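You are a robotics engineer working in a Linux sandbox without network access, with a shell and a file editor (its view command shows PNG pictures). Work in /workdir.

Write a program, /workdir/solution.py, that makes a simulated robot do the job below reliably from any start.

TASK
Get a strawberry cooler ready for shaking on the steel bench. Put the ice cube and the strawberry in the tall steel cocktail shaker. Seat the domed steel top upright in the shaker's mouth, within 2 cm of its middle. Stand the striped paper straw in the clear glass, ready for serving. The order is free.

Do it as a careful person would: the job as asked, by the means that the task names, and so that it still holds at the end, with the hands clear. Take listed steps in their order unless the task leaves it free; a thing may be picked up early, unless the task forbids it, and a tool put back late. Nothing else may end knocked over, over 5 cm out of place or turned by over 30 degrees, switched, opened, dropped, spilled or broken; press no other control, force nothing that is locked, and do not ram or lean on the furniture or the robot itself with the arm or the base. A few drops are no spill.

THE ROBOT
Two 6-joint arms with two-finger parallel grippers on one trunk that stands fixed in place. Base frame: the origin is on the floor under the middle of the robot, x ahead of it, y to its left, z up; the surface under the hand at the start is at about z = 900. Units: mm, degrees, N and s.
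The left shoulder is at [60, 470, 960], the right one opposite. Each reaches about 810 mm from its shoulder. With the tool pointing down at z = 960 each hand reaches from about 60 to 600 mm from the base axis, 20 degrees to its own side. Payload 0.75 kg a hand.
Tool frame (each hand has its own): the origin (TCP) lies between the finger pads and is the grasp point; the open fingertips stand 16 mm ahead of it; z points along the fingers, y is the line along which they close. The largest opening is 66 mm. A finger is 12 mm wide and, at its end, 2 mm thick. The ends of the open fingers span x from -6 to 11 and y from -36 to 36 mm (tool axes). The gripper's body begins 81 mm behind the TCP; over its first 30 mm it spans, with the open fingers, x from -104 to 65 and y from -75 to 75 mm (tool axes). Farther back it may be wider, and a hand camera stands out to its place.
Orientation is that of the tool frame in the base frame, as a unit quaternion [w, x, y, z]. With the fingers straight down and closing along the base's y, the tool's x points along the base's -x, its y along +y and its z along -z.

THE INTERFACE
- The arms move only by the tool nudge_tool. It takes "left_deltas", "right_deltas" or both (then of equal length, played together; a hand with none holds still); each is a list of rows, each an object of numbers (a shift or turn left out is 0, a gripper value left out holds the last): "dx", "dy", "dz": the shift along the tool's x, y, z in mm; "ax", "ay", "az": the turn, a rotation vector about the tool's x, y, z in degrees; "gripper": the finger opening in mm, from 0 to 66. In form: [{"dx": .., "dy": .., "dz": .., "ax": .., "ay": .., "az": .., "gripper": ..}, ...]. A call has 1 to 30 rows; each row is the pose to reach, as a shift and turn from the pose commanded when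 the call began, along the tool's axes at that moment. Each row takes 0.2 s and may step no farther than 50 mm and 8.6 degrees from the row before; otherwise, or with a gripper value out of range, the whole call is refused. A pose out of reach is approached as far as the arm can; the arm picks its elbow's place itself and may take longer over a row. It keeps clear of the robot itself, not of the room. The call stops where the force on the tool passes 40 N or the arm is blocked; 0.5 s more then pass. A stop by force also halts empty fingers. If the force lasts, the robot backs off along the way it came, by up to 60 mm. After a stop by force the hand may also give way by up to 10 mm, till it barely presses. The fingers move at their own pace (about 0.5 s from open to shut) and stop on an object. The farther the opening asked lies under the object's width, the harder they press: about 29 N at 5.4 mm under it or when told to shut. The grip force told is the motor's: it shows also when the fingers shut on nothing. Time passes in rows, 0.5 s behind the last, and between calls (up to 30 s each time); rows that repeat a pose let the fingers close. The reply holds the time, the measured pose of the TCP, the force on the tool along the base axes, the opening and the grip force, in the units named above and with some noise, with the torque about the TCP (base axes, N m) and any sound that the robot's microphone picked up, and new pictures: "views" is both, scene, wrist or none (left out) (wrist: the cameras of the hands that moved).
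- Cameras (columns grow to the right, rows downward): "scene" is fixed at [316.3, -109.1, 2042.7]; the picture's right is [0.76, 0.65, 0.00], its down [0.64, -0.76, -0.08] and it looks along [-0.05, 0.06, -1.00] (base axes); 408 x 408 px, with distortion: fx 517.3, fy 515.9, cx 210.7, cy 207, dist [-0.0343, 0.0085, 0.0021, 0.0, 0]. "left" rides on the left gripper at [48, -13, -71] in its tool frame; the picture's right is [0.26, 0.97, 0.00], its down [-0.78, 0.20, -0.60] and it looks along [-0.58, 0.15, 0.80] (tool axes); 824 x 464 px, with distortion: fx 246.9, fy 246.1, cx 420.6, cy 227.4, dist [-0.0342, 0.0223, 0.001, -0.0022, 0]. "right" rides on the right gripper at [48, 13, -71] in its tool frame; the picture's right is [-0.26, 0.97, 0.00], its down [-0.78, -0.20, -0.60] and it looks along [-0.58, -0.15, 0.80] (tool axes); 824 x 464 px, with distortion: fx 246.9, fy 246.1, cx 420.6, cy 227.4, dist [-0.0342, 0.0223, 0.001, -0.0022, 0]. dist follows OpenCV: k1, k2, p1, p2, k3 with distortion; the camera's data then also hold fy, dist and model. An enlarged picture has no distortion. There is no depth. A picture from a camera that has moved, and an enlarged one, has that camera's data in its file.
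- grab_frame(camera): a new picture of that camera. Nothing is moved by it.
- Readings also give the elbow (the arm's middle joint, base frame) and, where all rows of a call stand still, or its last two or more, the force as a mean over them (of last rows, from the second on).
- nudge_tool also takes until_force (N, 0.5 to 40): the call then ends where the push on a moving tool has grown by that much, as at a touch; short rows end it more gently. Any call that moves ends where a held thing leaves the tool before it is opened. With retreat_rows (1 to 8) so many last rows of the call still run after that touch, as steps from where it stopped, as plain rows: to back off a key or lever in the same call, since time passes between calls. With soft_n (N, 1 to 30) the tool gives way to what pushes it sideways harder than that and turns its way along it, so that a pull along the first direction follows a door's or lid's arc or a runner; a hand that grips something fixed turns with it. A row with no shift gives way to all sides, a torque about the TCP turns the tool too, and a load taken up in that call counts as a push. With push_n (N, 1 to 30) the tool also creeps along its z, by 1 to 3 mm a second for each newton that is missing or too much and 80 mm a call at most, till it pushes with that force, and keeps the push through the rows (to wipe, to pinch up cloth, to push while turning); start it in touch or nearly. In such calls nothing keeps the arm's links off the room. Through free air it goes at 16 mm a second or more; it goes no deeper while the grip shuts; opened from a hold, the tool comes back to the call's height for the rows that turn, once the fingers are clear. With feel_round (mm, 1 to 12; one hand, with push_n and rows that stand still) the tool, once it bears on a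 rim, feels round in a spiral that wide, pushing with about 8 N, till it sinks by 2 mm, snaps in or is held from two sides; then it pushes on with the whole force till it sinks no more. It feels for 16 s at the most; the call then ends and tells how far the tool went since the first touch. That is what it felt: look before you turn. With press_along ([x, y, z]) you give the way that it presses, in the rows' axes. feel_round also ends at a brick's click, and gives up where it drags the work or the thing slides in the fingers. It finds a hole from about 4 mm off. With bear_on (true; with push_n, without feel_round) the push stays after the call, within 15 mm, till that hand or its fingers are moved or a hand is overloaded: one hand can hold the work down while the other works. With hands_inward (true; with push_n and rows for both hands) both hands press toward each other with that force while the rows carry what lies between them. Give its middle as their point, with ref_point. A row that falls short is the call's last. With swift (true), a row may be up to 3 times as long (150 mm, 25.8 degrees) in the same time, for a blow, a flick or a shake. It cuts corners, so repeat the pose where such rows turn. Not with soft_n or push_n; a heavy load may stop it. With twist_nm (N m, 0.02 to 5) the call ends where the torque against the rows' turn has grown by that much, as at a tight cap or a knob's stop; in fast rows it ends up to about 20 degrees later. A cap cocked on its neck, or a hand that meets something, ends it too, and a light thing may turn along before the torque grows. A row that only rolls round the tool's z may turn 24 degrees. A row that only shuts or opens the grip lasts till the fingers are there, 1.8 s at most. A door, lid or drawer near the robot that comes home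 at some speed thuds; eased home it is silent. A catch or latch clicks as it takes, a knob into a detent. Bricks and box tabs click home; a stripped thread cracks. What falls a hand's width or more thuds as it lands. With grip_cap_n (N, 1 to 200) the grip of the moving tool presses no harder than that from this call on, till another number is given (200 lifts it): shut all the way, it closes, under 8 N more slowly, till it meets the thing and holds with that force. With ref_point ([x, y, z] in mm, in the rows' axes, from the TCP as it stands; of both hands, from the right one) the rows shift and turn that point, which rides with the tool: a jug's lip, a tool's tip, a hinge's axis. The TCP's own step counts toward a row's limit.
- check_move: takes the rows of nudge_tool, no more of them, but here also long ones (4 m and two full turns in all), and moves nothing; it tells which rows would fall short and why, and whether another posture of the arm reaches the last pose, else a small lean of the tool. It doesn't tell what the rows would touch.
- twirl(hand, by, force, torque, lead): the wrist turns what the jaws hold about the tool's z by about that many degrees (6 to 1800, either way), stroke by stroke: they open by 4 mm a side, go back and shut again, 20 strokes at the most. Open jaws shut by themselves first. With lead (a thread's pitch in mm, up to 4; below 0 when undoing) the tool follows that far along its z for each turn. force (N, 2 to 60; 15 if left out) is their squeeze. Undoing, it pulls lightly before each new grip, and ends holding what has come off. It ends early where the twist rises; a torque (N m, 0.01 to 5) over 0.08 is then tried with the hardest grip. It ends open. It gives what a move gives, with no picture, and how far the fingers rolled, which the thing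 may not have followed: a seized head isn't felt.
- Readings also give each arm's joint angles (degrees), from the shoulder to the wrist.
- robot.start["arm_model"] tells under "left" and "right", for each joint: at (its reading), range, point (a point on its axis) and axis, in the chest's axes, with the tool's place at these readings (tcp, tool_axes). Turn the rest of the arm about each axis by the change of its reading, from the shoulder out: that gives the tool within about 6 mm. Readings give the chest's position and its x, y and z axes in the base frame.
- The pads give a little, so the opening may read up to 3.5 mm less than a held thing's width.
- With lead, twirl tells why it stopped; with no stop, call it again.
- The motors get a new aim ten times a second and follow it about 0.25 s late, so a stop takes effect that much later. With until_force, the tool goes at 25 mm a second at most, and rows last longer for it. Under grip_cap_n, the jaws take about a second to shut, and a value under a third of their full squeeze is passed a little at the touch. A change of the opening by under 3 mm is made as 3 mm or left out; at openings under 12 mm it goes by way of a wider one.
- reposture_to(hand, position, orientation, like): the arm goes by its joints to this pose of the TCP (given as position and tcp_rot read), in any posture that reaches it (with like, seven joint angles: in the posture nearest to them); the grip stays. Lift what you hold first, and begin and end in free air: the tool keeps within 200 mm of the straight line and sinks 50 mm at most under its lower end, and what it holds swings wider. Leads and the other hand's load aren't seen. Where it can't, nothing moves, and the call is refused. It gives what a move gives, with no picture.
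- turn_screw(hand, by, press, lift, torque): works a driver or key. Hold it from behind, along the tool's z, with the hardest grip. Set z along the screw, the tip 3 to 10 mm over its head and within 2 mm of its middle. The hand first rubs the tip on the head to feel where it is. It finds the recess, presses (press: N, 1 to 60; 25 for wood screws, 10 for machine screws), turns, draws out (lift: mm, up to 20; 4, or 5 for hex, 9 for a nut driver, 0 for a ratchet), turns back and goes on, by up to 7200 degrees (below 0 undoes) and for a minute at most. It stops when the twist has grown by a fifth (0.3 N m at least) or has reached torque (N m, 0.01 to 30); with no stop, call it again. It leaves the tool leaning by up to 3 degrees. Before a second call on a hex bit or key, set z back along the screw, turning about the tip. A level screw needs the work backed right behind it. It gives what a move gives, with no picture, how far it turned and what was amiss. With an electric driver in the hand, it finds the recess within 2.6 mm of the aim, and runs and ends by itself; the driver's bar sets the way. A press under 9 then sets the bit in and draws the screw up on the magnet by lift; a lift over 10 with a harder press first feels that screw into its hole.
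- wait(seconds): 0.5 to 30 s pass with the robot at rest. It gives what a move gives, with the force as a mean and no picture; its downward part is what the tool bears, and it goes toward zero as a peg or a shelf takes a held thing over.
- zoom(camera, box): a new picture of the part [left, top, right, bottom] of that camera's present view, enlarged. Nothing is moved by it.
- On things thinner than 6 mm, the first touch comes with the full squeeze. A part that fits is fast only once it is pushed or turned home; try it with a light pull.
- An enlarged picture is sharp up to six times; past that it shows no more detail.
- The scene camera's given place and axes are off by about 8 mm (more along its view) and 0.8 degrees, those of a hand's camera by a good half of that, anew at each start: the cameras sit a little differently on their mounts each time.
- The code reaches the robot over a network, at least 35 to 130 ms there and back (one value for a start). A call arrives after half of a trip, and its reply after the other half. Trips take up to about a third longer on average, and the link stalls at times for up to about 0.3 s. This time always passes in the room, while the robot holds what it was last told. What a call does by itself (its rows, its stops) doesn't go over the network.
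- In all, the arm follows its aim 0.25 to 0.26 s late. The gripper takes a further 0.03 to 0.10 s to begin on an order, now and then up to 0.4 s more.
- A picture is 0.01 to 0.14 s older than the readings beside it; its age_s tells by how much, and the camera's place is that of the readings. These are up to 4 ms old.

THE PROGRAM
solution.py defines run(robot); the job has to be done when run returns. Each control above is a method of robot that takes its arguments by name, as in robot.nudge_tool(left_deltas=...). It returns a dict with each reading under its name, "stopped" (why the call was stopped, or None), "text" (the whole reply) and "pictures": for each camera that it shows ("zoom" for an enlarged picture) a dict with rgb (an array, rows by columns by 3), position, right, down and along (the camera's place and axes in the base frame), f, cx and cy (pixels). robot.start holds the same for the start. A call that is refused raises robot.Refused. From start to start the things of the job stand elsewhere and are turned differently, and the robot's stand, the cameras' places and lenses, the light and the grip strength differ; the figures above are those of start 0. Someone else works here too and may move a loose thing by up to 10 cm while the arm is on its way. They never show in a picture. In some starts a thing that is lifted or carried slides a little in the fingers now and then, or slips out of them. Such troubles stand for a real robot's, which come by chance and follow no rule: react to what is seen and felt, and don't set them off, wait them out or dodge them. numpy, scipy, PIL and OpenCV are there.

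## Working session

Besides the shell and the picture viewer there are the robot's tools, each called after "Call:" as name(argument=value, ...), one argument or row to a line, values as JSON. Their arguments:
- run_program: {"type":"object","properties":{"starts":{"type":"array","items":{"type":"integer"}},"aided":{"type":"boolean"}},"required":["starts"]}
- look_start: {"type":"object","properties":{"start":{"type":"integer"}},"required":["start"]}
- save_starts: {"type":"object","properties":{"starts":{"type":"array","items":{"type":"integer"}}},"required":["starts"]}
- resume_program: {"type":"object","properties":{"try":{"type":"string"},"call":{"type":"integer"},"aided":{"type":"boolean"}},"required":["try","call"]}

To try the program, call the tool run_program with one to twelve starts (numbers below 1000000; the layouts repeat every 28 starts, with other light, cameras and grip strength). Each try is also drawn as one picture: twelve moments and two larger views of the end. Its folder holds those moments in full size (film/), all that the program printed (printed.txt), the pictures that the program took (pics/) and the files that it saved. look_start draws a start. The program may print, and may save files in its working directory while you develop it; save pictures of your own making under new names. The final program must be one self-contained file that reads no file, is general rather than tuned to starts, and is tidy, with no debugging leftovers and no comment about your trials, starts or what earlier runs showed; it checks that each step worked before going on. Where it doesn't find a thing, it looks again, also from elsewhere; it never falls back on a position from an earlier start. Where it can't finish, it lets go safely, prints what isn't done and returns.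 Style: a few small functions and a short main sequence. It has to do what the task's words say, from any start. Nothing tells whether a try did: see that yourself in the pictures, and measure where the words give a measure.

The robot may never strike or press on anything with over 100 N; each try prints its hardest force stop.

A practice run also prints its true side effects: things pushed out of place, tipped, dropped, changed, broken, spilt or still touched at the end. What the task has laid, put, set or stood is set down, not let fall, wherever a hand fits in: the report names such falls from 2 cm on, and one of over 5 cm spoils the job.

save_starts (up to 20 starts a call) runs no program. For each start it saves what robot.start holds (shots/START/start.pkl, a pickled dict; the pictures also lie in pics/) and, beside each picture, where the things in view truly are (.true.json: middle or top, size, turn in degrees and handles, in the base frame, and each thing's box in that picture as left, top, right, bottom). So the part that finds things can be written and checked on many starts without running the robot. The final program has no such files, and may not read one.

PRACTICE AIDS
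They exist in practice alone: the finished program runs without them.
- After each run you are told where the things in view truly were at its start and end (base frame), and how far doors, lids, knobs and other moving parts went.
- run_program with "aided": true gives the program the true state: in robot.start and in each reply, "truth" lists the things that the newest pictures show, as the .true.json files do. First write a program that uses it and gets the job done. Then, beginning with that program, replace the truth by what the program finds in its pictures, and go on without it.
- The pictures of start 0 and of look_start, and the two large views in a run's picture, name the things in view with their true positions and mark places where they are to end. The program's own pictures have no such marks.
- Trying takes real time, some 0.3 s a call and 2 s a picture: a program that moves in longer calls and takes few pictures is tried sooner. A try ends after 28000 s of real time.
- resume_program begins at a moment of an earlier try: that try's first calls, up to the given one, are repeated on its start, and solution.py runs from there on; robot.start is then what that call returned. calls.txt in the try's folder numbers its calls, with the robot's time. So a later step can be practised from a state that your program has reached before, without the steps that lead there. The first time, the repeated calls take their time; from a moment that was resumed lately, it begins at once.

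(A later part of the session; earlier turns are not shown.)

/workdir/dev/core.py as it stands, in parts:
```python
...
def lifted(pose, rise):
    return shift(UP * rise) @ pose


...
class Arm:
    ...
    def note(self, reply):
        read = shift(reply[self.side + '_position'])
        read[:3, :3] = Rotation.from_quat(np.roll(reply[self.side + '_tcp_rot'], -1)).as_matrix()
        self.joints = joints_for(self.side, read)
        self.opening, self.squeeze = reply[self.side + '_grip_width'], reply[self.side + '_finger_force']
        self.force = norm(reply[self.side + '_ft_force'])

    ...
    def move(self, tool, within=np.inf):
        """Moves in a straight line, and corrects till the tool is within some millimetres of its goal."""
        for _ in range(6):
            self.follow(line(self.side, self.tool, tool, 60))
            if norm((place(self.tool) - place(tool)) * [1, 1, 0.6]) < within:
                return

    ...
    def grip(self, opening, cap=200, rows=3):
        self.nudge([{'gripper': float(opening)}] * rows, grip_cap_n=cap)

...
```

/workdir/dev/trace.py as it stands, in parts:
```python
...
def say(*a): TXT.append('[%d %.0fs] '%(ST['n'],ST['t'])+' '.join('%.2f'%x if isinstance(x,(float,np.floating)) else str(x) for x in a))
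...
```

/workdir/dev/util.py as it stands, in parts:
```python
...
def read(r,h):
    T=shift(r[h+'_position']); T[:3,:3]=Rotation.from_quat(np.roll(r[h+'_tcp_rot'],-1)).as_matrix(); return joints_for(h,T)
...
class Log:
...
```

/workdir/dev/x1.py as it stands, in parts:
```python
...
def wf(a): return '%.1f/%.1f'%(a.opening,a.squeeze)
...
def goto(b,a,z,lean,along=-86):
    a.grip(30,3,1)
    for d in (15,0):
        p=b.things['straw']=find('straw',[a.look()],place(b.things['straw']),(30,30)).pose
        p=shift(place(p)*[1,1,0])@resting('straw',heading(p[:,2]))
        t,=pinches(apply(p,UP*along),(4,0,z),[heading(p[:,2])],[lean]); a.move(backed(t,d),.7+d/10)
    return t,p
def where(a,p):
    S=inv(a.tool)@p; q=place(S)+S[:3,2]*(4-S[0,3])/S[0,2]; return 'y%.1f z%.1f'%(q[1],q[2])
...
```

```bash
cd /workdir && cat dev/exp.py dev/x1.py dev/trace.py dev/build.py dev/ed.py dev/tr.sh dev/util.py
```

```text
# python3 dev/exp.py body.py run:call:func ...   -> solution.py that restores the Bench of that moment and calls func(bench)
from util import *
states=[]
for a in sys.argv[2:]:
    run,call,fn=a.split(':'); L=Log(run); call=int(call)
    e=[e for e in L.L['shots'] if e['call']<=call+1][-1]; r=L.calls[call-1][2]
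    states.append(dict(key=r['left_position']+r['right_position'],fn=fn,errors={k:v.tolist() for k,v in L.err.items()},frame=L.L['frame'].tolist(),things={k:v.tolist() for k,v in e['things'].items()},
        loads={s:(l,h.tolist()) for s,t,l,h,o in e['arms'] if l}))
src=open('dev/core.py').read()+'\nSTATES=%r\n'%states+open('dev/'+sys.argv[1]).read()+'''
def run(robot):
    s=min(STATES,key=lambda s:norm(np.subtract(s['key'],robot.start['left_position']+robot.start['right_position'])))
    b=Bench(robot); b.frame=np.array(s['frame']); b.things={k:np.array(v) for k,v in s['things'].items()}; b.lost=set()
    for a in b.arms:
        a.errors=np.array(s['errors'][a.side])
        if a.side in s['loads']: a.load,a.held=s['loads'][a.side][0],np.array(s['loads'][a.side][1])
    robot.grab_frame(camera='scene'); _gauge(None,b)
    globals()[s['fn']](b)
'''+open('dev/trace.py').read()
open('solution.py','w').write(src)
def ts(b):
    b.robot.wait(seconds=.5); t=TRUE['straw']; return '%s y%.0f t%.0f'%(t['centre'],t['yaw'],t['tilt'])
def wf(a): return '%.1f/%.1f'%(a.opening,a.squeeze)
def nip2(a,least=1,order=7.9):
    out=[]
    for i in range(14):
        a.grip(13+5*i%13,3,1); a.grip(order,3,1); out.append(wf(a))
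        if a.squeeze>least: break
    return ' '.join(out)
def goto(b,a,z,lean,along=-86):
    a.grip(30,3,1)
    for d in (15,0):
        p=b.things['straw']=find('straw',[a.look()],place(b.things['straw']),(30,30)).pose
        p=shift(place(p)*[1,1,0])@resting('straw',heading(p[:,2]))
        t,=pinches(apply(p,UP*along),(4,0,z),[heading(p[:,2])],[lean]); a.move(backed(t,d),.7+d/10)
    return t,p
def where(a,p):
    S=inv(a.tool)@p; q=place(S)+S[:3,2]*(4-S[0,3])/S[0,2]; return 'y%.1f z%.1f'%(q[1],q[2])
def latch(b,cap):
    a=b.arms[1]; t,p=goto(b,a,8,33)
    for i in range(12):
        s=nip2(a); a.grip(0,cap,1); s+=' >> '+wf(a); a.note(b.robot.wait(seconds=2)); say('X',where(a,p),s,wf(a))
        if a.opening<6.2: break
        a.grip(20,3,1); a.move(t,.8)
    a.grip(30,3); a.move(lifted(t,40))
def A(b): latch(b,3)
def B(b): latch(b,1)
def shake(b,a,t):
    a.move(lifted(t,25)); s='| '+wf(a)+' '+ts(b)
    for k in range(2): a.move(shift([0,-30,25])@t); a.move(lifted(t,25))
    a.note(b.robot.wait(seconds=10)); s+=' | '+wf(a)+' '+ts(b); a.move(lifted(t,8)); a.move(lifted(t,1)); return s
def Cc(b):
    a=b.arms[1]; p=b.things['straw']; a.move(backed(pinches(apply(p,UP*-86),(4,0,13),[heading(p[:,2])],[0])[0],50))
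    for z,lean in ((14.5,0),(13.5,0),(12.7,0),(13.5,0),(13.5,8),(13.5,-8),(14,15),(13,0),(13,0)):
        t,p=goto(b,a,z,lean); s=nip2(a,1.5,8); say('X',z,lean,where(a,p),ts(b),s,shake(b,a,t))
    a.grip(30,3); a.move(lifted(t,40))
def Dd(b):
    a=b.arms[1]
    for z,lean in ((5,33),(6.5,33),(8,33),(9.5,33),(11,33),(8,20),(10,20),(8,45),(6,45)):
        t,p=goto(b,a,z,lean); s=nip2(a,1.5,7.9); say('X',z,lean,where(a,p),ts(b),s,shake(b,a,t))
    a.grip(30,3); a.move(lifted(t,40))


# ================================================================ development wrapper
import pickle, traceback, time, sys
np.set_printoptions(suppress=True, linewidth=200, precision=1)
_N={'ice cube':'ice','cocktail shaker':'shaker','hulled strawberry':'strawberry','shaker top':'top','paper straw':'straw','water glass':'glass'}
TRUE={}; TXT=[]; SHOTS=[]; ST={'n':0,'t':0}; CALLS=[]
def say(*a): TXT.append('[%d %.0fs] '%(ST['n'],ST['t'])+' '.join('%.2f'%x if isinstance(x,(float,np.floating)) else str(x) for x in a))
class Rec:
    def __init__(s,r): s.r=r; s.start=r.start; s.Refused=r.Refused; s.see(r.start)
    def see(s,r):
        ST['t']=r.get('time',ST['t'])
        for t in r.get('truth',[]):
            n=_N.get(t['name'])
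            if n and 'centre' in t:
                if n in TRUE and norm(np.subtract(TRUE[n]['centre'],t['centre']))>2.5 and n not in[a.load for a in ST['b'].arms]: say('  truth moved',n,TRUE[n]['centre'],t['centre'],t['tilt'])
                TRUE[n]=t
        for l in r.get('text','').split('\n'):
            if 'heard' in l: say('  ',l)
        if r.get('stopped'): say('STOP',r['stopped'])
    def __getattr__(s,k):
        def f(**kw):
            ST['n']+=1; r=getattr(s.r,k)(**kw); s.see(r); CALLS.append((k,kw,{a:b for a,b in r.items() if a!='pictures'})); return r
        return f
def wrap(o,name,after):
    f=o[name] if isinstance(o,dict) else getattr(o,name)
    def g(*a,**k):
        r=f(*a,**k); after(r,*a,**k); return r
    o.__setitem__(name,g) if isinstance(o,dict) else setattr(o,name,g)
def err(n,pose): return apply(ST.get('gauge',np.eye(4)),middle(n,pose))-TRUE[n]['centre'] if n in TRUE else middle(n,pose)
def tl(t): return '%s h%.0f l%.0f'%(place(t).round(),heading(t[:,2]),angle_between(t[:3,2],-UP))
def _shot(r,s,pic,side=None,joints=None,opening=None):
    s.id=len(SHOTS); SHOTS.append(dict(pic=dict(pic,rgb=cv2.imencode('.jpg',pic['rgb'],[cv2.IMWRITE_JPEG_QUALITY,97,cv2.IMWRITE_JPEG_SAMPLING_FACTOR,cv2.IMWRITE_JPEG_SAMPLING_FACTOR_444])[1]),side=side,joints=joints,opening=opening,truth=dict(TRUE),call=ST['n'],things=dict(ST['b'].things),arms=[(a.side,a.tool,a.load,a.held,a.opening) for a in ST['b'].arms]))
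wrap(Shot,'__init__',_shot)
wrap(Bench,'__init__',lambda r,b,robot:ST.update(b=b))
wrap(Bench,'find',lambda r,b,n,shots:say('find',n,[s.id for s in shots][-3:],'score',r.score,'vis',r.visible,'err',err(n,r.pose)))
_confirm=Bench.confirm
def _cf(b,n,shots):
    r=Sighting(n,shots,b.things[n],IN_PLACE,(2.5,1.5,1)); x=_confirm(b,n,shots)
    if not x or sys._getframe(1).f_code.co_name!='review': say('confirm' if x else 'LOST',n,[s.id for s in shots],'score',r.score,'vis',r.visible,'err',err(n,r.pose))
    return x
Bench.confirm=_cf
wrap(Arm,'press',lambda r,a,t:say('press',tl(t),'off',place(a.tool)-place(t),CALLS[-1][2][a.side+'_ft_force'],rel()))
wrap(globals(),'peek',lambda r,b:say('peek',r.id))
def rel(): return 'true %s tilts %s %s'%(np.subtract(TRUE['top']['centre'],TRUE['shaker']['centre']),TRUE['top']['tilt'],TRUE['shaker']['tilt']) if 'top' in TRUE and 'shaker' in TRUE else ''
def _gauge(r,b):
    ns=[n for n in b.things if n in TRUE]; G=lambda x:shift([x[0],x[1],0])@turn(UP*x[2])
    if len(ns)>2: ST['gauge']=G(least_squares(lambda x:np.ravel([apply(G(x),middle(n,b.things[n]))-TRUE[n]['centre'] for n in ns]),np.zeros(3),loss='cauchy',f_scale=3).x)
wrap(Bench,'survey',_gauge)
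wrap(Bench,'survey',lambda r,b:say('survey',*[a.errors for a in b.arms],*['%s %s'%(n,err(n,p)[:2]) for n,p in b.things.items()]))
wrap(Arm,'grip',lambda r,a,o,*x,**k:say('grip',a.side,o,'->',a.opening,a.squeeze))
wrap(Arm,'move',lambda r,a,t,*x,**k:say('move',a.side,tl(t),'off',place(a.tool)-place(t),CALLS[-1][2][a.side+'_ft_force']))
wrap(Bench,'travel',lambda r,b,a,t:b.things and say('travel',a.side,tl(t),'off',place(a.tool)-place(t),'cost',ST['cost']))
_cheapest=cheapest
def cheapest(options,what):
    o=list(options); ST['cost']=float(min([x[0] for x in o],default=-1))
    if 'arm' not in what or ST['cost']>100: say('plan',what,ST['cost'])
    return _cheapest(o,what)
wrap(globals(),'pinpoint',lambda r,n,shots,*a:say('pinpoint',n,[s.id for s in shots],'score',r.score,place(r.pose),'tilt',np.degrees(r.pose[:2,2]),'err',err(n,r.pose),TRUE.get(n,{}).get('tilt')))
def _ss(r,shots,p):
    s=Sighting('straw',shots,r,(5,)*6,(1,)); say('sight_straw',[x.id for x in shots],'score',s.score,'vis',s.visible,place(r),'tilt',angle_between(r[:3,2],UP),'err',err('straw',r),TRUE.get('straw',{}).get('tilt'),'from guess',pose_to_step(inv(p[len(p)//2])@r))
wrap(globals(),'sight_straw',_ss)
wrap(Trouble,'__init__',lambda r,s,m:say('TROUBLE',m))
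_run=run
def run(robot):
    t=time.time()
    try: _run(Rec(robot))
    except Exception: say(traceback.format_exc()); print(traceback.format_exc()[-600:])
    say('end; real',time.time()-t,'cpu',time.process_time())
    open('trace.txt','w').write('\n'.join(TXT)+'\n')
    pickle.dump(dict(start={k:v for k,v in robot.start.items() if k!='pictures'},shots=SHOTS,errors={a.side:a.errors for a in ST['b'].arms},frame=ST['b'].frame,calls=CALLS),open('log.pkl','wb'))
import glob,sys
src=''.join(open(f).read() for f in sorted(glob.glob('/workdir/src/*.py')))
open('/workdir/dev/core.py','w').write(src)
if len(sys.argv)>1: open('/workdir/solution.py','w').write(src+''.join(open('/workdir/dev/'+f).read() for f in sys.argv[1:] if f!='final'))
def sub(p,*pairs):
    s=open(p).read()
    for a,b in pairs:
        assert s.count(a)==1,(p,a,s.count(a))
        s=s.replace(a,b)
    open(p,'w').write(s)
def between(p,a,b,new):
    s=open(p).read(); i=s.index(a); j=s.index(b,i) if b else len(s); open(p,'w').write(s[:i]+new+s[j:])
A,B,C,D,E,F=['/workdir/src/'+n+'.py' for n in ('a_geometry','b_vision','c_calib','d_arm','e_bench','f_steps')]
awk -v a=$2 -v b=$3 '{n=substr($1,2)+0} n>=a&&n<=b' /workdir/runs/$1/trace.txt | cut -c1-${4:-135}
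import sys,pickle,json,time,os,glob; sys.path.insert(0,'/workdir/dev')
os.system('python3 /workdir/dev/build.py')
import core
from core import *
np.set_printoptions(suppress=True,linewidth=200,precision=1)
NAMES={'ice cube':'ice','cocktail shaker':'shaker','hulled strawberry':'strawberry','shaker top':'top','paper straw':'straw','water glass':'glass'}
HALF={'ice':12,'shaker':71,'strawberry':16,'top':46.4,'glass':49}
def truth(lst):
    T={}
    for t in lst:
        n=NAMES.get(t['name'])
        if n=='straw': T[n]=shift(t['centre'])@turn(UP*(t['yaw']+90))@turn([0,90,0])
        elif n and 'centre' in t: T[n]=shift(t['centre']-UP*HALF[n])@turn(UP*t['yaw'])
        elif n: T.setdefault(n,shift(np.r_[t['top'][:2],900]))
    return T
def load(d):
    L=pickle.load(open(d+'/log.pkl','rb'))
    for e in L:
        for p in e[-1].get('pictures',{}).values():
            if p['rgb'].ndim<3: p['rgb']=cv2.imdecode(p['rgb'],1)
    return L
def read(r,h):
    T=shift(r[h+'_position']); T[:3,:3]=Rotation.from_quat(np.roll(r[h+'_tcp_rot'],-1)).as_matrix(); return joints_for(h,T)
def mkshot(r,src,pic=None):
    pic=pic or r['pictures'][src]
    s=Shot(pic,src,read(r,src),r[src+'_grip_width']) if src in SIDES else Shot(pic)
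    s.rgb=cv2.undistort(pic['rgb'],s.lens,np.array(pic.get('dist',np.zeros(5)),float)); return s
def crop(shot,name,seen,size=240,reach=.7,label='',pad=1.35):
    m=Match(shot,name,seen,reach); P,n=outline(shot,name,seen,int(80*m.scale)); uv=shot.project(seen,P); c=(uv.min(0)+uv.max(0))/2; k=size/max(np.ptp(uv,axis=0).max()*pad,10)
    A=np.array([[k,0,size/2-k*c[0]],[0,k,size/2-k*c[1]]]); im=cv2.warpAffine(np.ascontiguousarray(shot.rgb[...,::-1]),A,(size,size),flags=cv2.INTER_CUBIC)
    m=Match(shot,name,seen,reach); ok={tuple(p) for p in m.points}
    for p,u in zip(P,uv): cv2.circle(im,tuple(((u*k+A[:,2])*16).clip(-1e6,1e6).astype(int).tolist()),14,(0,255,0) if tuple(p) in ok else (255,0,255),-1,cv2.LINE_AA,4)
    cv2.putText(im,label+' %.2f/%.2f'%(m.found,m.visible),(2,12),0,.4,(0,255,255)); return im
def sheet(ims,cols,out='/workdir/dev/a.png'):
    ims=list(ims)
    while len(ims)%cols: ims.append(ims[0]*0)
    cv2.imwrite(out,np.vstack([np.hstack(ims[i:i+cols]) for i in range(0,len(ims),cols)]))
CAL=pickle.load(open('/workdir/dev/cal.pkl','rb'))
def olderr(s,h,shot):
    x=CAL[s,h]; R=shot.mount[:3,:3]; return np.r_[x[:6],R.T@x[9:],R.T@x[6:9]]
def views(s,cal=True,sel=slice(None)):
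    L=load(f'/workdir/runs/005_start{s}'); T=truth(L[0][1]['truth']); out=[]
    for h in SIDES:
        for r in [r for t,r in L if t=='view' and h in r['pictures']][sel]:
            sh=mkshot(r,h); sh.T=truth(r['truth']); out.append(sh.correct(olderr(s,h,sh)) if cal else sh)
            for n in sh.T: T.setdefault(n,sh.T[n])
    return out,T
class Log:
    def __init__(s,d):
        s.L=pickle.load(open((d if '/' in d else '/workdir/runs/'+d)+'/log.pkl','rb')); s.err=s.L['errors']; s.calls=s.L['calls']; s.n=len(s.L['shots'])
    def shot(s,i,cal=True):
        e=s.L['shots'][i]; pic=dict(e['pic']); pic['rgb']=cv2.imdecode(pic['rgb'],1)
        sh=Shot(pic,e['side'],e['joints'],e['opening']); sh.rgb=cv2.undistort(pic['rgb'],sh.lens,np.array(pic.get('dist',np.zeros(5)),float))
        sh.e=e; sh.things=e['things']; sh.truth=e['truth']; sh.T=truth(e['truth'].values()); sh.id=i
        if e['side'] and cal:
            sh.correct(s.err[e['side']])
            for side,tool,load,held,op in e['arms']:
                if side==e['side'] and load: sh.hide(sh.view@tool@held,surface(load))
        return sh
```

```bash
cd /workdir && python3 dev/exp.py x1.py 026_start3:153:A 026_start26:202:B 026_start11:143:Dd 026_start23:153:Cc && python3 -c "import ast;ast.parse(open('solution.py').read())" && for r in 3:153 26:202 11:143 23:153; do s=${r%:*}; c=${r#*:}; sh dev/tr.sh 026_start$s $((c-3)) $((c+3)); echo; done
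```

```text
Traceback (most recent call last):
  File "/workdir/dev/exp.py", line 7, in <module>
    states.append(dict(key=r['left_position']+r['right_position'],fn=fn,errors={k:v.tolist() for k,v in L.err.items()},frame=L.L['frame'].tolist(),things={k:v.tolist() for k,v in e['things'].items()},
                           ~^^^^^^^^^^^^^^^^^
KeyError: 'left_position'
```

```bash
cd /workdir && for r in 3:153 26:202 11:143 23:153; do s=${r%:*}; c=${r#*:}; sh dev/tr.sh 026_start$s $((c-4)) $((c+4)); sed -n "$((c-2)),$((c+2))p" runs/026_start$s/calls.txt | cut -c1-100; echo; done
```

```text
[149 288s] confirm straw [54] score 0.79 vis 1.00 err [ 0.6 -0.4  0.3]
[150 290s] move left [233.  31. 923.] h2 l33 off [0.  0.7 0.2] [-0.9, -2.2, 6.3]
[151 290s] confirm straw [55] score 0.82 vis 1.00 err [ 1.3 -0.4  0.1]
[152 291s] move left [241.  32. 911.] h2 l33 off [ 0.4  0.2 -0.1] [-0.2, -2.7, 5.9]
[153 291s] confirm straw [56] score 0.78 vis 1.00 err [ 1.7 -0.4  0.3]
[154 294s] grip left 7.90 -> 8.00 0.10
[155 296s] grip left 13 -> 13.00 0.10
[156 297s] grip left 7.90 -> 7.90 0.10
[157 298s] grip left 18 -> 17.90 0.10
151 289.9 s grab_frame
152 291.4 s nudge_tool
153 291.5 s grab_frame
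154 294.5 s nudge_tool
155 295.7 s nudge_tool

[198 368s] confirm straw [72] score 0.78 vis 1.00 err [-1.  -1.1  0.2]
[199 370s] move left [305.  -1. 923.] h-6 l33 off [ 0.   0.  -0.6] [-0.5, -3.3, 5.6]
[200 370s] confirm straw [73] score 0.76 vis 1.00 err [-1.4 -0.9 -0.1]
[201 372s] move left [312.  -2. 910.] h-6 l33 off [0.8 0.5 1.4] [1.1, -5.5, 6.3]
[202 372s] confirm straw [74] score 0.69 vis 1.00 err [-0.9 -1.  -0.3]
[203 375s] grip left 7.90 -> 8.40 0.00
[204 376s] grip left 13 -> 13.40 0.10
[205 377s] grip left 7.90 -> 8.70 0.10
[206 379s] grip left 18 -> 17.90 0.00
200 370.1 s grab_frame
201 371.5 s nudge_tool
202 371.6 s grab_frame
203 374.6 s nudge_tool
204 375.9 s nudge_tool

[139 283s] confirm straw [54] score 0.79 vis 1.00 err [ 1.4  0.2 -0.5]
[140 285s] move left [259.  52. 922.] h7 l33 off [1.2 0.1 0.1] [-0.5, -3.7, 6.5]
[141 285s] confirm straw [55] score 0.74 vis 1.00 err [ 2.2  0.4 -0.4]
[142 286s] move left [268.  53. 910.] h7 l33 off [1.1 0.6 0.1] [0.7, -4.2, 5.9]
[143 286s] confirm straw [56] score 0.69 vis 1.00 err [2.3 0.4 0. ]
[144 289s] grip left 7.90 -> 7.80 0.00
[145 291s] grip left 13 -> 12.90 0.10
[146 296s] grip left 7.70 -> 7.80 0.00
[147 298s] grip left 18 -> 17.90 0.00
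141 284.7 s grab_frame
142 286.2 s nudge_tool
143 286.2 s grab_frame
144 289.2 s nudge_tool
145 290.6 s nudge_tool

[149 370s] grip left 30 -> 30.00 0.20
[150 371s] move left [ 372.   78. 1019.] h0 l33 off [-0.6 -0.2  0.8] [10.8, -20.1, 3.6]
[151 371s] confirm straw [55] score 0.63 vis 1.00 err [-0.3 -0.3 -0.2]
[152 373s] move left [412.  78. 956.] h0 l33 off [ 0.2 -0.7  0.9] [-0.2, -1.3, 6.6]
[153 373s] confirm straw [56] score 0.66 vis 1.00 err [ 0.6 -0.2 -0.2]
[154 375s] move left [434.  78. 923.] h0 l33 off [1.  0.2 0.7] [-10.4, 13.8, 0.8]
[155 375s] confirm straw [57] score 0.78 vis 1.00 err [ 0.3 -0.4 -0.3]
151 371.2 s grab_frame
152 373.4 s nudge_tool
153 373.5 s grab_frame
154 375.3 s nudge_tool
155 375.4 s grab_frame
```

```bash
cd /workdir && sed -i "s/r=L.calls\[call-1\]\[2\]/r=[c[2] for c in L.calls[:call] if 'left_position' in c[2]][-1]/" dev/exp.py && sed -i "s/    s=min(STATES/    robot.start=dict(robot.start,**robot.wait(seconds=.5))\n    s=min(STATES/" dev/exp.py && python3 dev/exp.py x1.py 026_start3:152:A 026_start26:201:B 026_start11:142:Dd 026_start23:152:Cc && python3 -c "import ast;ast.parse(open('solution.py').read())"
```

```text
(no output)
```

Call:
resume_program(
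  try="026_start3",
  call=152,
  aided=true,
)

```text
start 3: the program ran to its end; ended at 310 s after 15 calls; force stops 0; side effects: none; picture: runs/027_start3/film.png
truly, at the start (base frame, mm): ice cube middle [313.0, -134.0, 912.0], turned 75.0 degrees; cocktail shaker middle [428.0, -79.0, 971.0], turned -20.0 degrees; hulled strawberry middle [325.0, -76.0, 916.0], turned -155.0 degrees; shaker top middle [378.0, -226.0, 946.0], turned 39.0 degrees; paper straw middle [333.0, 35.0, 904.0], turned -88.0 degrees; water glass top [436.0, 111.0, 912.0], turned -107.0 degrees; probe thermometer middle [435.0, 433.0, 909.0], turned -88.0 degrees; microwave door middle [551.0, 353.0, 1051.0], turned to 0.0 degrees (shut 0.0, open 100.0); mini oven temperature dial middle [612.0, -503.0, 1093.0], turned to 0.0 degrees (shut 0.0, open 270.0); mini oven timer dial middle [612.0, -503.0, 994.0], turned to 0.0 degrees (shut 0.0, open 270.0); mini oven door middle [619.0, -283.0, 1044.0], turned to -0.0 degrees (shut 0.0, open 88.0); soup bowl middle [367.0, 831.0, 926.0], turned -87.0 degrees; microwave time dial middle [533.0, 107.0, 1057.0], turned to 0.0 degrees (shut 0.0, open 330.0); water glass middle [436.0, 111.0, 949.0], turned -107.0 degrees
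truly, at the end (base frame, mm): cocktail shaker middle [428.0, -78.0, 971.0], turned -20.0 degrees; shaker top middle [428.0, -78.0, 1078.0], turned 36.0 degrees; paper straw middle [331.0, 39.0, 903.0], turned -88.0 degrees; water glass top [436.0, 111.0, 912.0], turned -107.0 degrees; water glass middle [436.0, 111.0, 949.0], turned -107.0 degrees; microwave start button middle [543.0, 86.0, 950.0], slid to -0.0 (shut 0.0, open 2.0); microwave stop button middle [541.0, 130.0, 950.0], slid to -0.0 (shut 0.0, open 2.0); microwave time dial middle [533.0, 107.0, 1057.0], turned to 0.0 degrees (shut 0.0, open 330.0); mini oven temperature dial middle [612.0, -503.0, 1093.0], turned to 0.0 degrees (shut 0.0, open 270.0); mini oven door middle [619.0, -283.0, 1044.0], turned to -0.0 degrees (shut 0.0, open 88.0); mini oven timer dial middle [612.0, -503.0, 994.0], turned to 0.0 degrees (shut 0.0, open 270.0); probe thermometer middle [435.0, 433.0, 909.0], turned -88.0 degrees
truly, parts that move: microwave door turns from 0 (shut) to 100 (open) degrees: 0 at the start, 0 to 0 on the way, 0 at the end; mini oven temperature dial turns from 0 (shut) to 270 (open) degrees: 0 at the start, 0 to 0 on the way, 0 at the end; mini oven timer dial turns from 0 (shut) to 270 (open) degrees: 0 at the start, 0 to 0 on the way, 0 at the end; mini oven door turns from 0 (shut) to 88 (open) degrees: -0 at the start, -0 to -0 on the way, -0 at the end; microwave time dial turns from 0 (shut) to 330 (open) degrees: 0 at the start, 0 to 0 on the way, 0 at the end; microwave start button slides from 0 (shut) to 2 (open) mm: -0 at the start, -0 to -0 on the way, -0 at the end; microwave stop button slides from 0 (shut) to 2 (open) mm: -0 at the start, -0 to -0 on the way, -0 at the end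; microwave turntable turns from 0 (shut) to 90 (open) degrees: 0 at the start, 0 to 0 on the way, 0 at the end
```

Call:
resume_program(
  try="026_start26",
  call=201,
  aided=true,
)

```text
start 26: the program ran to its end; ended at 394 s after 18 calls; force stops 0; side effects: straw broken; picture: runs/028_start26/film.png
truly, at the start (base frame, mm): ice cube middle [460.0, -53.0, 912.0], turned -117.0 degrees; cocktail shaker middle [542.0, -109.0, 971.0], turned -62.0 degrees; hulled strawberry middle [442.0, -104.0, 916.0], turned 28.0 degrees; shaker top middle [475.0, -297.0, 946.0], turned 142.0 degrees; paper straw middle [405.0, -10.0, 904.0], turned -96.0 degrees; water glass top [494.0, 72.0, 912.0], turned 77.0 degrees; mini oven temperature dial middle [609.0, -581.0, 1093.0], turned to 0.0 degrees (shut 0.0, open 270.0); probe thermometer middle [560.0, 371.0, 909.0], turned -96.0 degrees; mini oven timer dial middle [609.0, -581.0, 994.0], turned to 0.0 degrees (shut 0.0, open 270.0); mini oven door middle [646.0, -364.0, 1044.0], turned to -0.0 degrees (shut 0.0, open 88.0); microwave door middle [664.0, 276.0, 1051.0], turned to 0.0 degrees (shut 0.0, open 100.0)
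truly, at the end (base frame, mm): cocktail shaker middle [543.0, -108.0, 971.0], turned -62.0 degrees; shaker top middle [543.0, -108.0, 1078.0], turned -180.0 degrees; paper straw middle [406.0, -12.0, 904.0], turned -96.0 degrees; water glass top [494.0, 72.0, 912.0], turned 77.0 degrees; water glass middle [494.0, 72.0, 949.0], turned 77.0 degrees; microwave start button middle [620.0, 12.0, 950.0], slid to -0.0 (shut 0.0, open 2.0); microwave stop button middle [624.0, 56.0, 950.0], slid to -0.0 (shut 0.0, open 2.0); microwave time dial middle [613.0, 35.0, 1057.0], turned to 0.0 degrees (shut 0.0, open 330.0); mini oven temperature dial middle [609.0, -581.0, 1093.0], turned to 0.0 degrees (shut 0.0, open 270.0); mini oven door middle [646.0, -364.0, 1044.0], turned to -0.0 degrees (shut 0.0, open 88.0); probe thermometer middle [560.0, 371.0, 909.0], turned -96.0 degrees; mini oven timer dial middle [609.0, -581.0, 994.0], turned to 0.0 degrees (shut 0.0, open 270.0)
truly, parts that move: mini oven temperature dial turns from 0 (shut) to 270 (open) degrees: 0 at the start, 0 to 0 on the way, 0 at the end; mini oven timer dial turns from 0 (shut) to 270 (open) degrees: 0 at the start, 0 to 0 on the way, 0 at the end; mini oven door turns from 0 (shut) to 88 (open) degrees: -0 at the start, -0 to -0 on the way, -0 at the end; microwave door turns from 0 (shut) to 100 (open) degrees: 0 at the start, 0 to 0 on the way, 0 at the end; microwave time dial turns from 0 (shut) to 330 (open) degrees: 0 at the start, 0 to 0 on the way, 0 at the end; microwave start button slides from 0 (shut) to 2 (open) mm: -0 at the start, -0 to -0 on the way, -0 at the end; microwave turntable turns from 0 (shut) to 90 (open) degrees: 0 at the start, 0 to 0 on the way, 0 at the end; microwave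 stop button slides from 0 (shut) to 2 (open) mm: -0 at the start, -0 to -0 on the way, -0 at the end
```

Call:
resume_program(
  try="026_start11",
  call=142,
  aided=true,
)

```text
start 11: the program ran to its end; ended at 659 s after 229 calls; force stops 0; side effects: none; picture: runs/029_start11/film.png
truly, at the start (base frame, mm): ice cube middle [404.0, 15.0, 912.0], turned 17.0 degrees; cocktail shaker middle [505.0, 1.0, 971.0], turned -5.0 degrees; hulled strawberry middle [453.0, -103.0, 916.0], turned -151.0 degrees; shaker top middle [405.0, -211.0, 946.0], turned 130.0 degrees; paper straw middle [349.0, 60.0, 904.0], turned -84.0 degrees; water glass top [371.0, 129.0, 912.0], turned 89.0 degrees; probe thermometer middle [419.0, 465.0, 909.0], turned -84.0 degrees; microwave door middle [541.0, 394.0, 1051.0], turned to 0.0 degrees (shut 0.0, open 100.0); mini oven temperature dial middle [670.0, -455.0, 1093.0], turned to 0.0 degrees (shut 0.0, open 270.0); mini oven timer dial middle [670.0, -455.0, 994.0], turned to 0.0 degrees (shut 0.0, open 270.0); water glass middle [371.0, 129.0, 949.0], turned 89.0 degrees; microwave time dial middle [542.0, 148.0, 1057.0], turned to 0.0 degrees (shut 0.0, open 330.0); microwave stop button middle [549.0, 171.0, 950.0], slid to -0.0 (shut 0.0, open 2.0); mini oven door middle [660.0, -234.0, 1044.0], turned to -0.0 degrees (shut 0.0, open 88.0)
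truly, at the end (base frame, mm): cocktail shaker middle [506.0, 4.0, 971.0], turned -4.0 degrees; shaker top middle [506.0, 4.0, 1079.0], turned 119.0 degrees; paper straw middle [334.0, 80.0, 904.0], turned -75.0 degrees; water glass top [371.0, 129.0, 912.0], turned 89.0 degrees; water glass middle [371.0, 129.0, 949.0], turned 89.0 degrees; microwave start button middle [554.0, 127.0, 950.0], slid to -0.0 (shut 0.0, open 2.0); microwave stop button middle [549.0, 171.0, 950.0], slid to -0.0 (shut 0.0, open 2.0); microwave time dial middle [542.0, 148.0, 1057.0], turned to 0.0 degrees (shut 0.0, open 330.0); probe thermometer middle [419.0, 465.0, 909.0], turned -84.0 degrees; mini oven temperature dial middle [670.0, -455.0, 1093.0], turned to 0.0 degrees (shut 0.0, open 270.0)
truly, parts that move: microwave door turns from 0 (shut) to 100 (open) degrees: 0 at the start, 0 to 0 on the way, 0 at the end; mini oven temperature dial turns from 0 (shut) to 270 (open) degrees: 0 at the start, 0 to 0 on the way, 0 at the end; mini oven timer dial turns from 0 (shut) to 270 (open) degrees: 0 at the start, 0 to 0 on the way, 0 at the end; microwave time dial turns from 0 (shut) to 330 (open) degrees: 0 at the start, 0 to 0 on the way, 0 at the end; microwave stop button slides from 0 (shut) to 2 (open) mm: -0 at the start, -0 to -0 on the way, -0 at the end; mini oven door turns from 0 (shut) to 88 (open) degrees: -0 at the start, -0 to -0 on the way, -0 at the end; microwave start button slides from 0 (shut) to 2 (open) mm: -0 at the start, -0 to -0 on the way, -0 at the end; microwave turntable turns from 0 (shut) to 90 (open) degrees: 0 at the start, 0 to 0 on the way, 0 at the end
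```

Call:
resume_program(
  try="026_start23",
  call=152,
  aided=true,
)

```text
start 23: the program ran to its end; ended at 594 s after 131 calls; force stops 5, the hardest at 40 N; side effects: none; picture: runs/030_start23/film.png
truly, at the start (base frame, mm): ice cube middle [472.0, -241.0, 912.0], turned 97.0 degrees; cocktail shaker middle [581.0, -8.0, 971.0], turned -87.0 degrees; hulled strawberry middle [500.0, 99.0, 916.0], turned -115.0 degrees; shaker top middle [538.0, -152.0, 946.0], turned -96.0 degrees; paper straw middle [475.0, 56.0, 904.0], turned -90.0 degrees; water glass top [617.0, 178.0, 912.0], turned -136.0 degrees; probe thermometer middle [591.0, 450.0, 909.0], turned -90.0 degrees; microwave door middle [704.0, 366.0, 1051.0], turned to -0.0 degrees (shut 0.0, open 100.0); mini oven temperature dial middle [734.0, -492.0, 1093.0], turned to 0.0 degrees (shut 0.0, open 270.0)
truly, at the end (base frame, mm): ice cube middle [591.0, -16.0, 916.0], turned 119.0 degrees; cocktail shaker middle [581.0, -7.0, 971.0], turned -87.0 degrees; hulled strawberry middle [571.0, 0.0, 920.0], turned -175.0 degrees; shaker top middle [538.0, -152.0, 946.0], turned -96.0 degrees; paper straw middle [530.0, 78.0, 904.0], turned -89.0 degrees; water glass top [617.0, 178.0, 912.0], turned -136.0 degrees; water glass middle [617.0, 178.0, 949.0], turned -136.0 degrees; microwave start button middle [686.0, 99.0, 950.0], slid to -0.0 (shut 0.0, open 2.0); microwave stop button middle [686.0, 143.0, 950.0], slid to -0.0 (shut 0.0, open 2.0); microwave time dial middle [677.0, 121.0, 1057.0], turned to 0.0 degrees (shut 0.0, open 330.0); probe thermometer middle [591.0, 450.0, 909.0], turned -90.0 degrees; microwave door middle [704.0, 366.0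, 1051.0], turned to -0.0 degrees (shut 0.0, open 100.0)
truly, parts that move: microwave door turns from 0 (shut) to 100 (open) degrees: -0 at the start, -0 to -0 on the way, -0 at the end; mini oven temperature dial turns from 0 (shut) to 270 (open) degrees: 0 at the start, 0 to 0 on the way, 0 at the end; mini oven door turns from 0 (shut) to 88 (open) degrees: -0 at the start, -0 to -0 on the way, -0 at the end; microwave time dial turns from 0 (shut) to 330 (open) degrees: 0 at the start, 0 to 0 on the way, 0 at the end; microwave start button slides from 0 (shut) to 2 (open) mm: -0 at the start, -0 to -0 on the way, -0 at the end; mini oven timer dial turns from 0 (shut) to 270 (open) degrees: 0 at the start, 0 to 0 on the way, 0 at the end; microwave stop button slides from 0 (shut) to 2 (open) mm: -0 at the start, -0 to -0 on the way, -0 at the end; microwave turntable turns from 0 (shut) to 90 (open) degrees: 0 at the start, 0 to 0 on the way, 0 at the end
', 'ax', 'ay', 'az'),
    ~~~~~~~~~~^^^^^^^^^^^^^^^^^^^^^^^^^^^^^^^^^^^^^^^^^^^^^^^^
                         pose_to_step(frame @ links(self.side, aim)[1]).tolist())) for aim in rows])
                         ^^^^^^^^^^^^^^^^^^^^^^^^^^^^^^^^^^^^^^^^^^^^^^^^^^^^^^^^^^^^^^^^^^^^^^^^^^^
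  File "solution.py", line 527, in nudge
    raise Trouble(f'the {self.side} arm stopped: {reply["stopped"]}')
<run_path>.Trouble: the left arm stopped: stopped in row 4 (left hand): the force on the tool passed its limit at 40 N (the readings are from after the stop); the commanded pose is now the measured one
```

```bash
cd /workdir && for r in 027_start3 028_start26 029_start11 030_start23; do echo $r; grep -E "\] X|STOP|heard" runs/$r/trace.txt | cut -c1-330; done; tail -30 runs/030_start23/trace.txt | head -12 | cut -c1-150
```

```text
027_start3
[13 306s] X y0.2 z7.3 6.6/7.9 >> 5.0/3.7 5.9/4.2
028_start26
[16 391s] X y1.6 z12.0 7.0/9.4 >> 5.3/3.7 5.3/3.3
029_start11
[25 326s] X 5 33 y-2.0 z2.5 [349.0, 62.0, 904.0] y-84 t90 6.4/7.6 | 8.7/0.0 [349.0, 61.0, 904.0] y-85 t90 | 8.7/0.0 [349.0, 61.0, 904.0] y-85 t90
[43 358s] X 6.50 33 y-1.2 z3.8 [349.0, 61.0, 904.0] y-85 t90 6.2/9.2 | 8.7/0.0 [349.0, 61.0, 904.0] y-85 t90 | 8.7/0.0 [349.0, 61.0, 904.0] y-85 t90
[66 396s] X 8 33 y0.1 z7.4 [346.0, 65.0, 904.0] y-81 t90 9.5/0.0 8.7/0.1 7.0/2.4 | 7.0/2.7 [345.0, 65.0, 932.0] y-81 t90 | 7.0/2.6 [345.0, 63.0, 931.0] y-81 t90
[85 429s] X 9.50 33 y-0.9 z8.1 [345.0, 66.0, 904.0] y-81 t90 6.4/7.9 | 8.7/0.1 [345.0, 66.0, 904.0] y-81 t90 | 8.7/0.0 [345.0, 66.0, 904.0] y-81 t90
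[109 468s] X 11 33 y-0.1 z10.6 [345.0, 66.0, 904.0] y-81 t90 8.4/0.1 7.0/0.7 8.7/0.0 6.7/4.1 | 7.0/0.8 [344.0, 66.0, 925.0] y-82 t88 | 7.0/0.7 [344.0, 65.0, 918.0] y-85 t82
[154 535s] X 8 20 y1.2 z7.2 [344.0, 65.0, 904.0] y-81 t90 7.0/0.2 7.6/0.2 9.0/0.0 8.7/0.1 9.2/0.1 8.4/0.0 7.0/0.1 8.1/0.0 8.4/0.1 8.7/0.0 7.3/0.1 8.4/0.0 6.7/0.1 7.6/0.0 | 7.6/0.1 [345.0, 65.0, 904.0] y-82 t90 | 7.6/0.0 [345.0, 65.0, 904.0] y-82 t90
[183 581s] X 10 20 y-0.5 z8.9 [344.0, 66.0, 904.0] y-81 t90 8.4/0.0 7.0/0.1 8.7/0.0 6.7/3.9 | 7.3/0.1 [344.0, 68.0, 904.0] y-81 t90 | 7.3/0.1 [344.0, 68.0, 904.0] y-81 t90
[207 622s] X 8 45 y-0.3 z8.4 [335.0, 80.0, 904.0] y-74 t90 6.7/7.5 | 7.6/0.9 [335.0, 82.0, 928.0] y-75 t90 | 7.6/1.0 [334.0, 79.0, 929.0] y-74 t90
[227 656s] X 6 45 y-0.6 z4.3 [335.0, 80.0, 904.0] y-75 t90 9.0/0.1 7.3/3.6 | 7.3/3.2 [334.0, 81.0, 930.0] y-74 t90 | 7.3/3.5 [334.0, 80.0, 929.0] y-75 t90
030_start23
[28 420s] X 14.50 0 y-0.1 z12.6 [527.0, 78.0, 904.0] y-90 t90 6.8/9.2 | 7.6/2.2 [529.0, 79.0, 932.0] y-90 t90 | 7.6/2.2 [528.0, 79.0, 931.0] y-90 t90
[51 460s] X 13.50 0 y0.8 z13.1 [529.0, 77.0, 904.0] y-90 t90 7.6/1.8 | 7.6/1.2 [529.0, 79.0, 926.0] y-90 t90 | 7.6/1.5 [530.0, 79.0, 930.0] y-90 t90
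[76 502s] X 12.70 0 y-2.0 z12.3 [529.0, 78.0, 904.0] y-91 t90 8.1/0.1 7.3/3.5 | 7.3/4.0 [532.0, 75.0, 931.0] y-91 t91 | 7.3/3.5 [530.0, 78.0, 926.0] y-90 t90
[99 542s] X 13.50 0 y-0.2 z13.4 [530.0, 75.0, 904.0] y-89 t90 7.0/7.8 | 7.8/0.1 [530.0, 75.0, 904.0] y-89 t90 | 7.8/0.1 [530.0, 75.0, 904.0] y-89 t90
[126 588s] X 13.50 8 y1.4 z13.0 [530.0, 75.0, 904.0] y-89 t90 11.9/0.1 7.6/1.5 9.2/0.0 8.6/0.9 7.0/6.9 | 8.1/0.0 [530.0, 75.0, 904.0] y-90 t90 | 8.1/0.1 [530.0, 75.0, 904.0] y-90 t90
[131 594s] STOP stopped in row 4 (left hand): the force on the tool passed its limit at 40 N (the readings are from after the stop); the commanded pose is now the measured one
  File "solution.py", line 1184, in run
    try: _run(Rec(robot))
         ~~~~^^^^^^^^^^^^
  File "solution.py", line 1117, in run
    globals()[s['fn']](b)
    ~~~~~~~~~~~~~~~~~~^^^
  File "solution.py", line 1101, in Cc
    t,p=goto(b,a,z,lean); s=nip2(a,1.5,8); say('X',z,lean,where(a,p),ts(b),s,shake(b,a,t))
        ~~~~^^^^^^^^^^^^
  File "solution.py", line 1081, in goto
    t,=pinches(apply(p,UP*along),(4,0,z),[heading(p[:,2])],[lean]); a.move(backed(t,d),.7+d/10)
                                                                    ~~~~~~^^^^^^^^^^^^^^^^^^^^^
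```

```bash
cd /workdir && sh dev/tr.sh 030_start23 119 131 170| head -20; cat > dev/t.py <<'E'
from util import *
L=Log('028_start26')
for k,kw,r in L.calls[-8:]:
    print(k,str(kw)[:70],r.get('time'),r.get('left_grip_width'),r.get('left_finger_force'),[t for t in r['truth'] if 'straw'==t['name'][-5:]])
print(L.calls[-4][2]['text'])
L=Log('030_start23')
for k,kw,r in L.calls[-6:]: print(r.get('left_joint angles'),r.get('left_ft_force'))
E
python3 dev/t.py
```

```text
[119 569s] move left [447.  45. 943.] h1 l8 off [ 0.3  0.7 -1.6] [-20.1, 26.1, -6.5]
[120 570s] move left [447.  75. 943.] h1 l8 off [0.4 0.2 0.1] [22.0, -25.6, 3.7]
[121 572s] move left [447.  45. 943.] h1 l8 off [ 0.4 -0.8 -1.9] [-21.1, 26.9, -6.3]
[122 574s] move left [447.  75. 943.] h1 l8 off [ 0.3 -0.4  1.6] [20.8, -24.9, 4.5]
[125 587s] move left [447.  75. 926.] h1 l8 off [ 0.2  0.8 -1.1] [4.4, -7.0, 6.8]
[126 588s] move left [447.  75. 919.] h1 l8 off [-0.4  1.7 -1.8] [-7.8, 10.2, 1.7]
[126 588s] X 13.50 8 y1.4 z13.0 [530.0, 75.0, 904.0] y-89 t90 11.9/0.1 7.6/1.5 9.2/0.0 8.6/0.9 7.0/6.9 | 8.1/0.0 [530.0, 75.0, 904.0] y-90 t90 | 8.1/0.1 [530.0, 75.0, 904
[127 590s] grip left 30 -> 29.70 0.00
[129 592s] move left [453.  76. 932.] h-179 l8 off [ 1.3 -0.4 -2.1] [-20.7, 19.6, -5.1]
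[131 594s] STOP stopped in row 4 (left hand): the force on the tool passed its limit at 40 N (the readings are from after the stop); the commanded pose is now the measure
[131 594s] TROUBLE the left arm stopped: stopped in row 4 (left hand): the force on the tool passed its limit at 40 N (the readings are from after the stop); the commande
[131 594s] Traceback (most recent call last):
[131 594s] end; real 266.90 cpu 3.77
nudge_tool {'left_deltas': [{'dx': -0.12024969902415705, 'dy': -0.082074974085674 382.8 30.0 0.0 [{'name': 'paper straw', 'centre': [405.0, -10.0, 904.0], 'size': [8.0, 8.0, 200.0], 'yaw': -96.0, 'tilt': 90, 'foot_top_z': [900.0, 908.0]}]
nudge_tool {'left_deltas': [{'dx': -0.9084230866185408, 'dy': -0.8376289966015991 384.1 30.0 0.1 [{'name': 'paper straw', 'centre': [405.0, -10.0, 904.0], 'size': [8.0, 8.0, 200.0], 'yaw': -96.0, 'tilt': 90, 'foot_top_z': [900.0, 908.0]}]
nudge_tool {'left_deltas': [{'gripper': 13.0}], 'grip_cap_n': 3} 385.9 14.0 0.2 [{'name': 'paper straw', 'centre': [405.0, -10.0, 904.0], 'size': [8.0, 8.0, 200.0], 'yaw': -96.0, 'tilt': 90, 'foot_top_z': [900.0, 908.0]}]
nudge_tool {'left_deltas': [{'gripper': 7.9}], 'grip_cap_n': 3} 386.9 7.0 9.4 [{'name': 'paper straw', 'centre': [406.0, -11.0, 905.0], 'size': [8.0, 8.0, 200.0], 'yaw': -96.0, 'tilt': 90, 'foot_top_z': [901.0, 910.0]}]
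nudge_tool {'left_deltas': [{'gripper': 0.0}], 'grip_cap_n': 1} 388.6 5.3 3.7 [{'name': 'paper straw', 'centre': [406.0, -12.0, 904.0], 'size': [8.0, 8.0, 200.0], 'yaw': -96.0, 'tilt': 90, 'foot_top_z': [899.0, 909.0]}]
wait {'seconds': 2} 391.1 5.3 3.3 [{'name': 'paper straw', 'centre': [406.0, -12.0, 904.0], 'size': [8.0, 8.0, 200.0], 'yaw': -96.0, 'tilt': 90, 'foot_top_z': [899.0, 909.0]}]
nudge_tool {'left_deltas': [{'gripper': 30.0}, {'gripper': 30.0}, {'gripper': 30. 392.5 30.2 0.0 [{'name': 'paper straw', 'centre': [406.0, -12.0, 904.0], 'size': [8.0, 8.0, 200.0], 'yaw': -96.0, 'tilt': 90, 'foot_top_z': [899.0, 909.0]}]
nudge_tool {'left_deltas': [{'dx': -2.2968849133120557, 'dy': -0.1201943365921849 394.1 30.2 0.0 [{'name': 'paper straw', 'centre': [406.0, -12.0, 904.0], 'size': [8.0, 8.0, 200.0], 'yaw': -96.0, 'tilt': 90, 'foot_top_z': [899.0, 909.0]}]
time: 388.6
left_position: [309.9, -15.5, 919.0]
left_tcp_rot: [0.3, 0.079, 0.95, -0.035]
left_ft_force: [2.5, -9.5, -0.1]
left_mean force: [1.46, -4.97, -1.65]
left_wrist_torque: [0.38, 0.1, 0.29]
left_grip_width: 5.3
left_finger_force: 3.7
left_joint angles: [73.5, 30.2, 0.0, 80.6, -37.2, 57.2, 81.4]
left_elbow: [118.1, 276.0, 1189.0]
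right_position: [257.8, -397.3, 1174.3]
right_tcp_rot: [0.113, -0.092, 0.989, 0.012]
right_ft_force: [7.7, 4.9, 7.3]
right_mean force: [7.12, 4.36, 7.07]
right_wrist_torque: [0.22, -0.35, 0.07]
right_grip_width: 65.8
right_finger_force: 0.0
right_joint angles: [22.6, -31.8, 0.0, 97.7, -2.6, 101.4, 11.2]
right_elbow: [-39.0, -510.9, 1246.0]
left joints allow a turn about the tool's z of: [250.0, -90.0]
chest position: [0.1, 0.0, 960.1]
chest axes: [[1.0, 0.0, 0.0], [0.0, 1.0, 0.0], [0.0, 0.0, 1.0]]
[48.6, 39.9, 0.0, 57.2, -8.5, 78.4, 51.9] [-7.8, 10.2, 1.7]
[48.5, 39.9, 0.0, 57.2, -8.5, 78.5, 51.8] [6.2, -6.9, 5.0]
None None
[44.0, 55.4, 0.0, 25.8, 2.9, 104.4, 47.0] [-20.7, 19.6, -5.1]
None None
[44.2, 52.7, 0.0, 32.4, 3.3, 99.9, 46.5] [15.8, -15.8, 6.5]
```

```bash
cd /workdir && cat >> dev/x1.py <<'E'
def one(b,a,order,cap,step=3.2):
    a.grip(order+9,200,1); a.grip(order+step,200,2); s=wf(a); a.grip(order,cap,1); s+='>'+wf(a); a.note(b.robot.wait(seconds=1)); return s+'>'+wf(a)
def E1(b):
    a=b.arms[1]; t,p=goto(b,a,9,33)
    for order in (7.6,7.3,7.0):
        for cap in (3,8,200): say('X',order,cap,where(a,p),*[one(b,a,order,cap) for i in range(4)])
    a.grip(30,3); a.move(lifted(t,40))
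def upto(b,limit):
    a=b.arms[1]; t,p=goto(b,a,8,33)
    for order in np.arange(7.6,4,-.2):
        say('X',order,where(a,p),one(b,a,order,200,4))
        if a.squeeze>limit: break
    a.grip(30,3); a.move(lifted(t,40))
def E2(b): upto(b,11)
def E3(b): upto(b,16)
E
python3 dev/exp.py x1.py 026_start3:152:E2 026_start26:201:E3 026_start11:142:E1
```

```text
(no output)
```

Call:
resume_program(
  try="026_start11",
  call=142,
  aided=true,
)

```text
start 11: the program ran to its end; ended at 477 s after 159 calls; force stops 0; side effects: straw broken; picture: runs/031_start11/film.png
truly, at the start (base frame, mm): ice cube middle [404.0, 15.0, 912.0], turned 17.0 degrees; cocktail shaker middle [505.0, 1.0, 971.0], turned -5.0 degrees; hulled strawberry middle [453.0, -103.0, 916.0], turned -151.0 degrees; shaker top middle [405.0, -211.0, 946.0], turned 130.0 degrees; paper straw middle [349.0, 60.0, 904.0], turned -84.0 degrees; water glass top [371.0, 129.0, 912.0], turned 89.0 degrees; probe thermometer middle [419.0, 465.0, 909.0], turned -84.0 degrees; microwave door middle [541.0, 394.0, 1051.0], turned to 0.0 degrees (shut 0.0, open 100.0); mini oven temperature dial middle [670.0, -455.0, 1093.0], turned to 0.0 degrees (shut 0.0, open 270.0); mini oven timer dial middle [670.0, -455.0, 994.0], turned to 0.0 degrees (shut 0.0, open 270.0); water glass middle [371.0, 129.0, 949.0], turned 89.0 degrees; microwave time dial middle [542.0, 148.0, 1057.0], turned to 0.0 degrees (shut 0.0, open 330.0); microwave stop button middle [549.0, 171.0, 950.0], slid to -0.0 (shut 0.0, open 2.0); mini oven door middle [660.0, -234.0, 1044.0], turned to -0.0 degrees (shut 0.0, open 88.0)
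truly, at the end (base frame, mm): cocktail shaker middle [506.0, 4.0, 971.0], turned -4.0 degrees; shaker top middle [506.0, 4.0, 1079.0], turned 119.0 degrees; paper straw middle [351.0, 60.0, 904.0], turned -83.0 degrees; water glass top [371.0, 129.0, 912.0], turned 89.0 degrees; water glass middle [371.0, 129.0, 949.0], turned 89.0 degrees; microwave start button middle [554.0, 127.0, 950.0], slid to -0.0 (shut 0.0, open 2.0); microwave stop button middle [549.0, 171.0, 950.0], slid to -0.0 (shut 0.0, open 2.0); microwave time dial middle [542.0, 148.0, 1057.0], turned to 0.0 degrees (shut 0.0, open 330.0); probe thermometer middle [419.0, 465.0, 909.0], turned -84.0 degrees; mini oven temperature dial middle [670.0, -455.0, 1093.0], turned to 0.0 degrees (shut 0.0, open 270.0)
truly, parts that move: microwave door turns from 0 (shut) to 100 (open) degrees: 0 at the start, 0 to 0 on the way, 0 at the end; mini oven temperature dial turns from 0 (shut) to 270 (open) degrees: 0 at the start, 0 to 0 on the way, 0 at the end; mini oven timer dial turns from 0 (shut) to 270 (open) degrees: 0 at the start, 0 to 0 on the way, 0 at the end; microwave time dial turns from 0 (shut) to 330 (open) degrees: 0 at the start, 0 to 0 on the way, 0 at the end; microwave stop button slides from 0 (shut) to 2 (open) mm: -0 at the start, -0 to -0 on the way, -0 at the end; mini oven door turns from 0 (shut) to 88 (open) degrees: -0 at the start, -0 to -0 on the way, -0 at the end; microwave start button slides from 0 (shut) to 2 (open) mm: -0 at the start, -0 to -0 on the way, -0 at the end
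```

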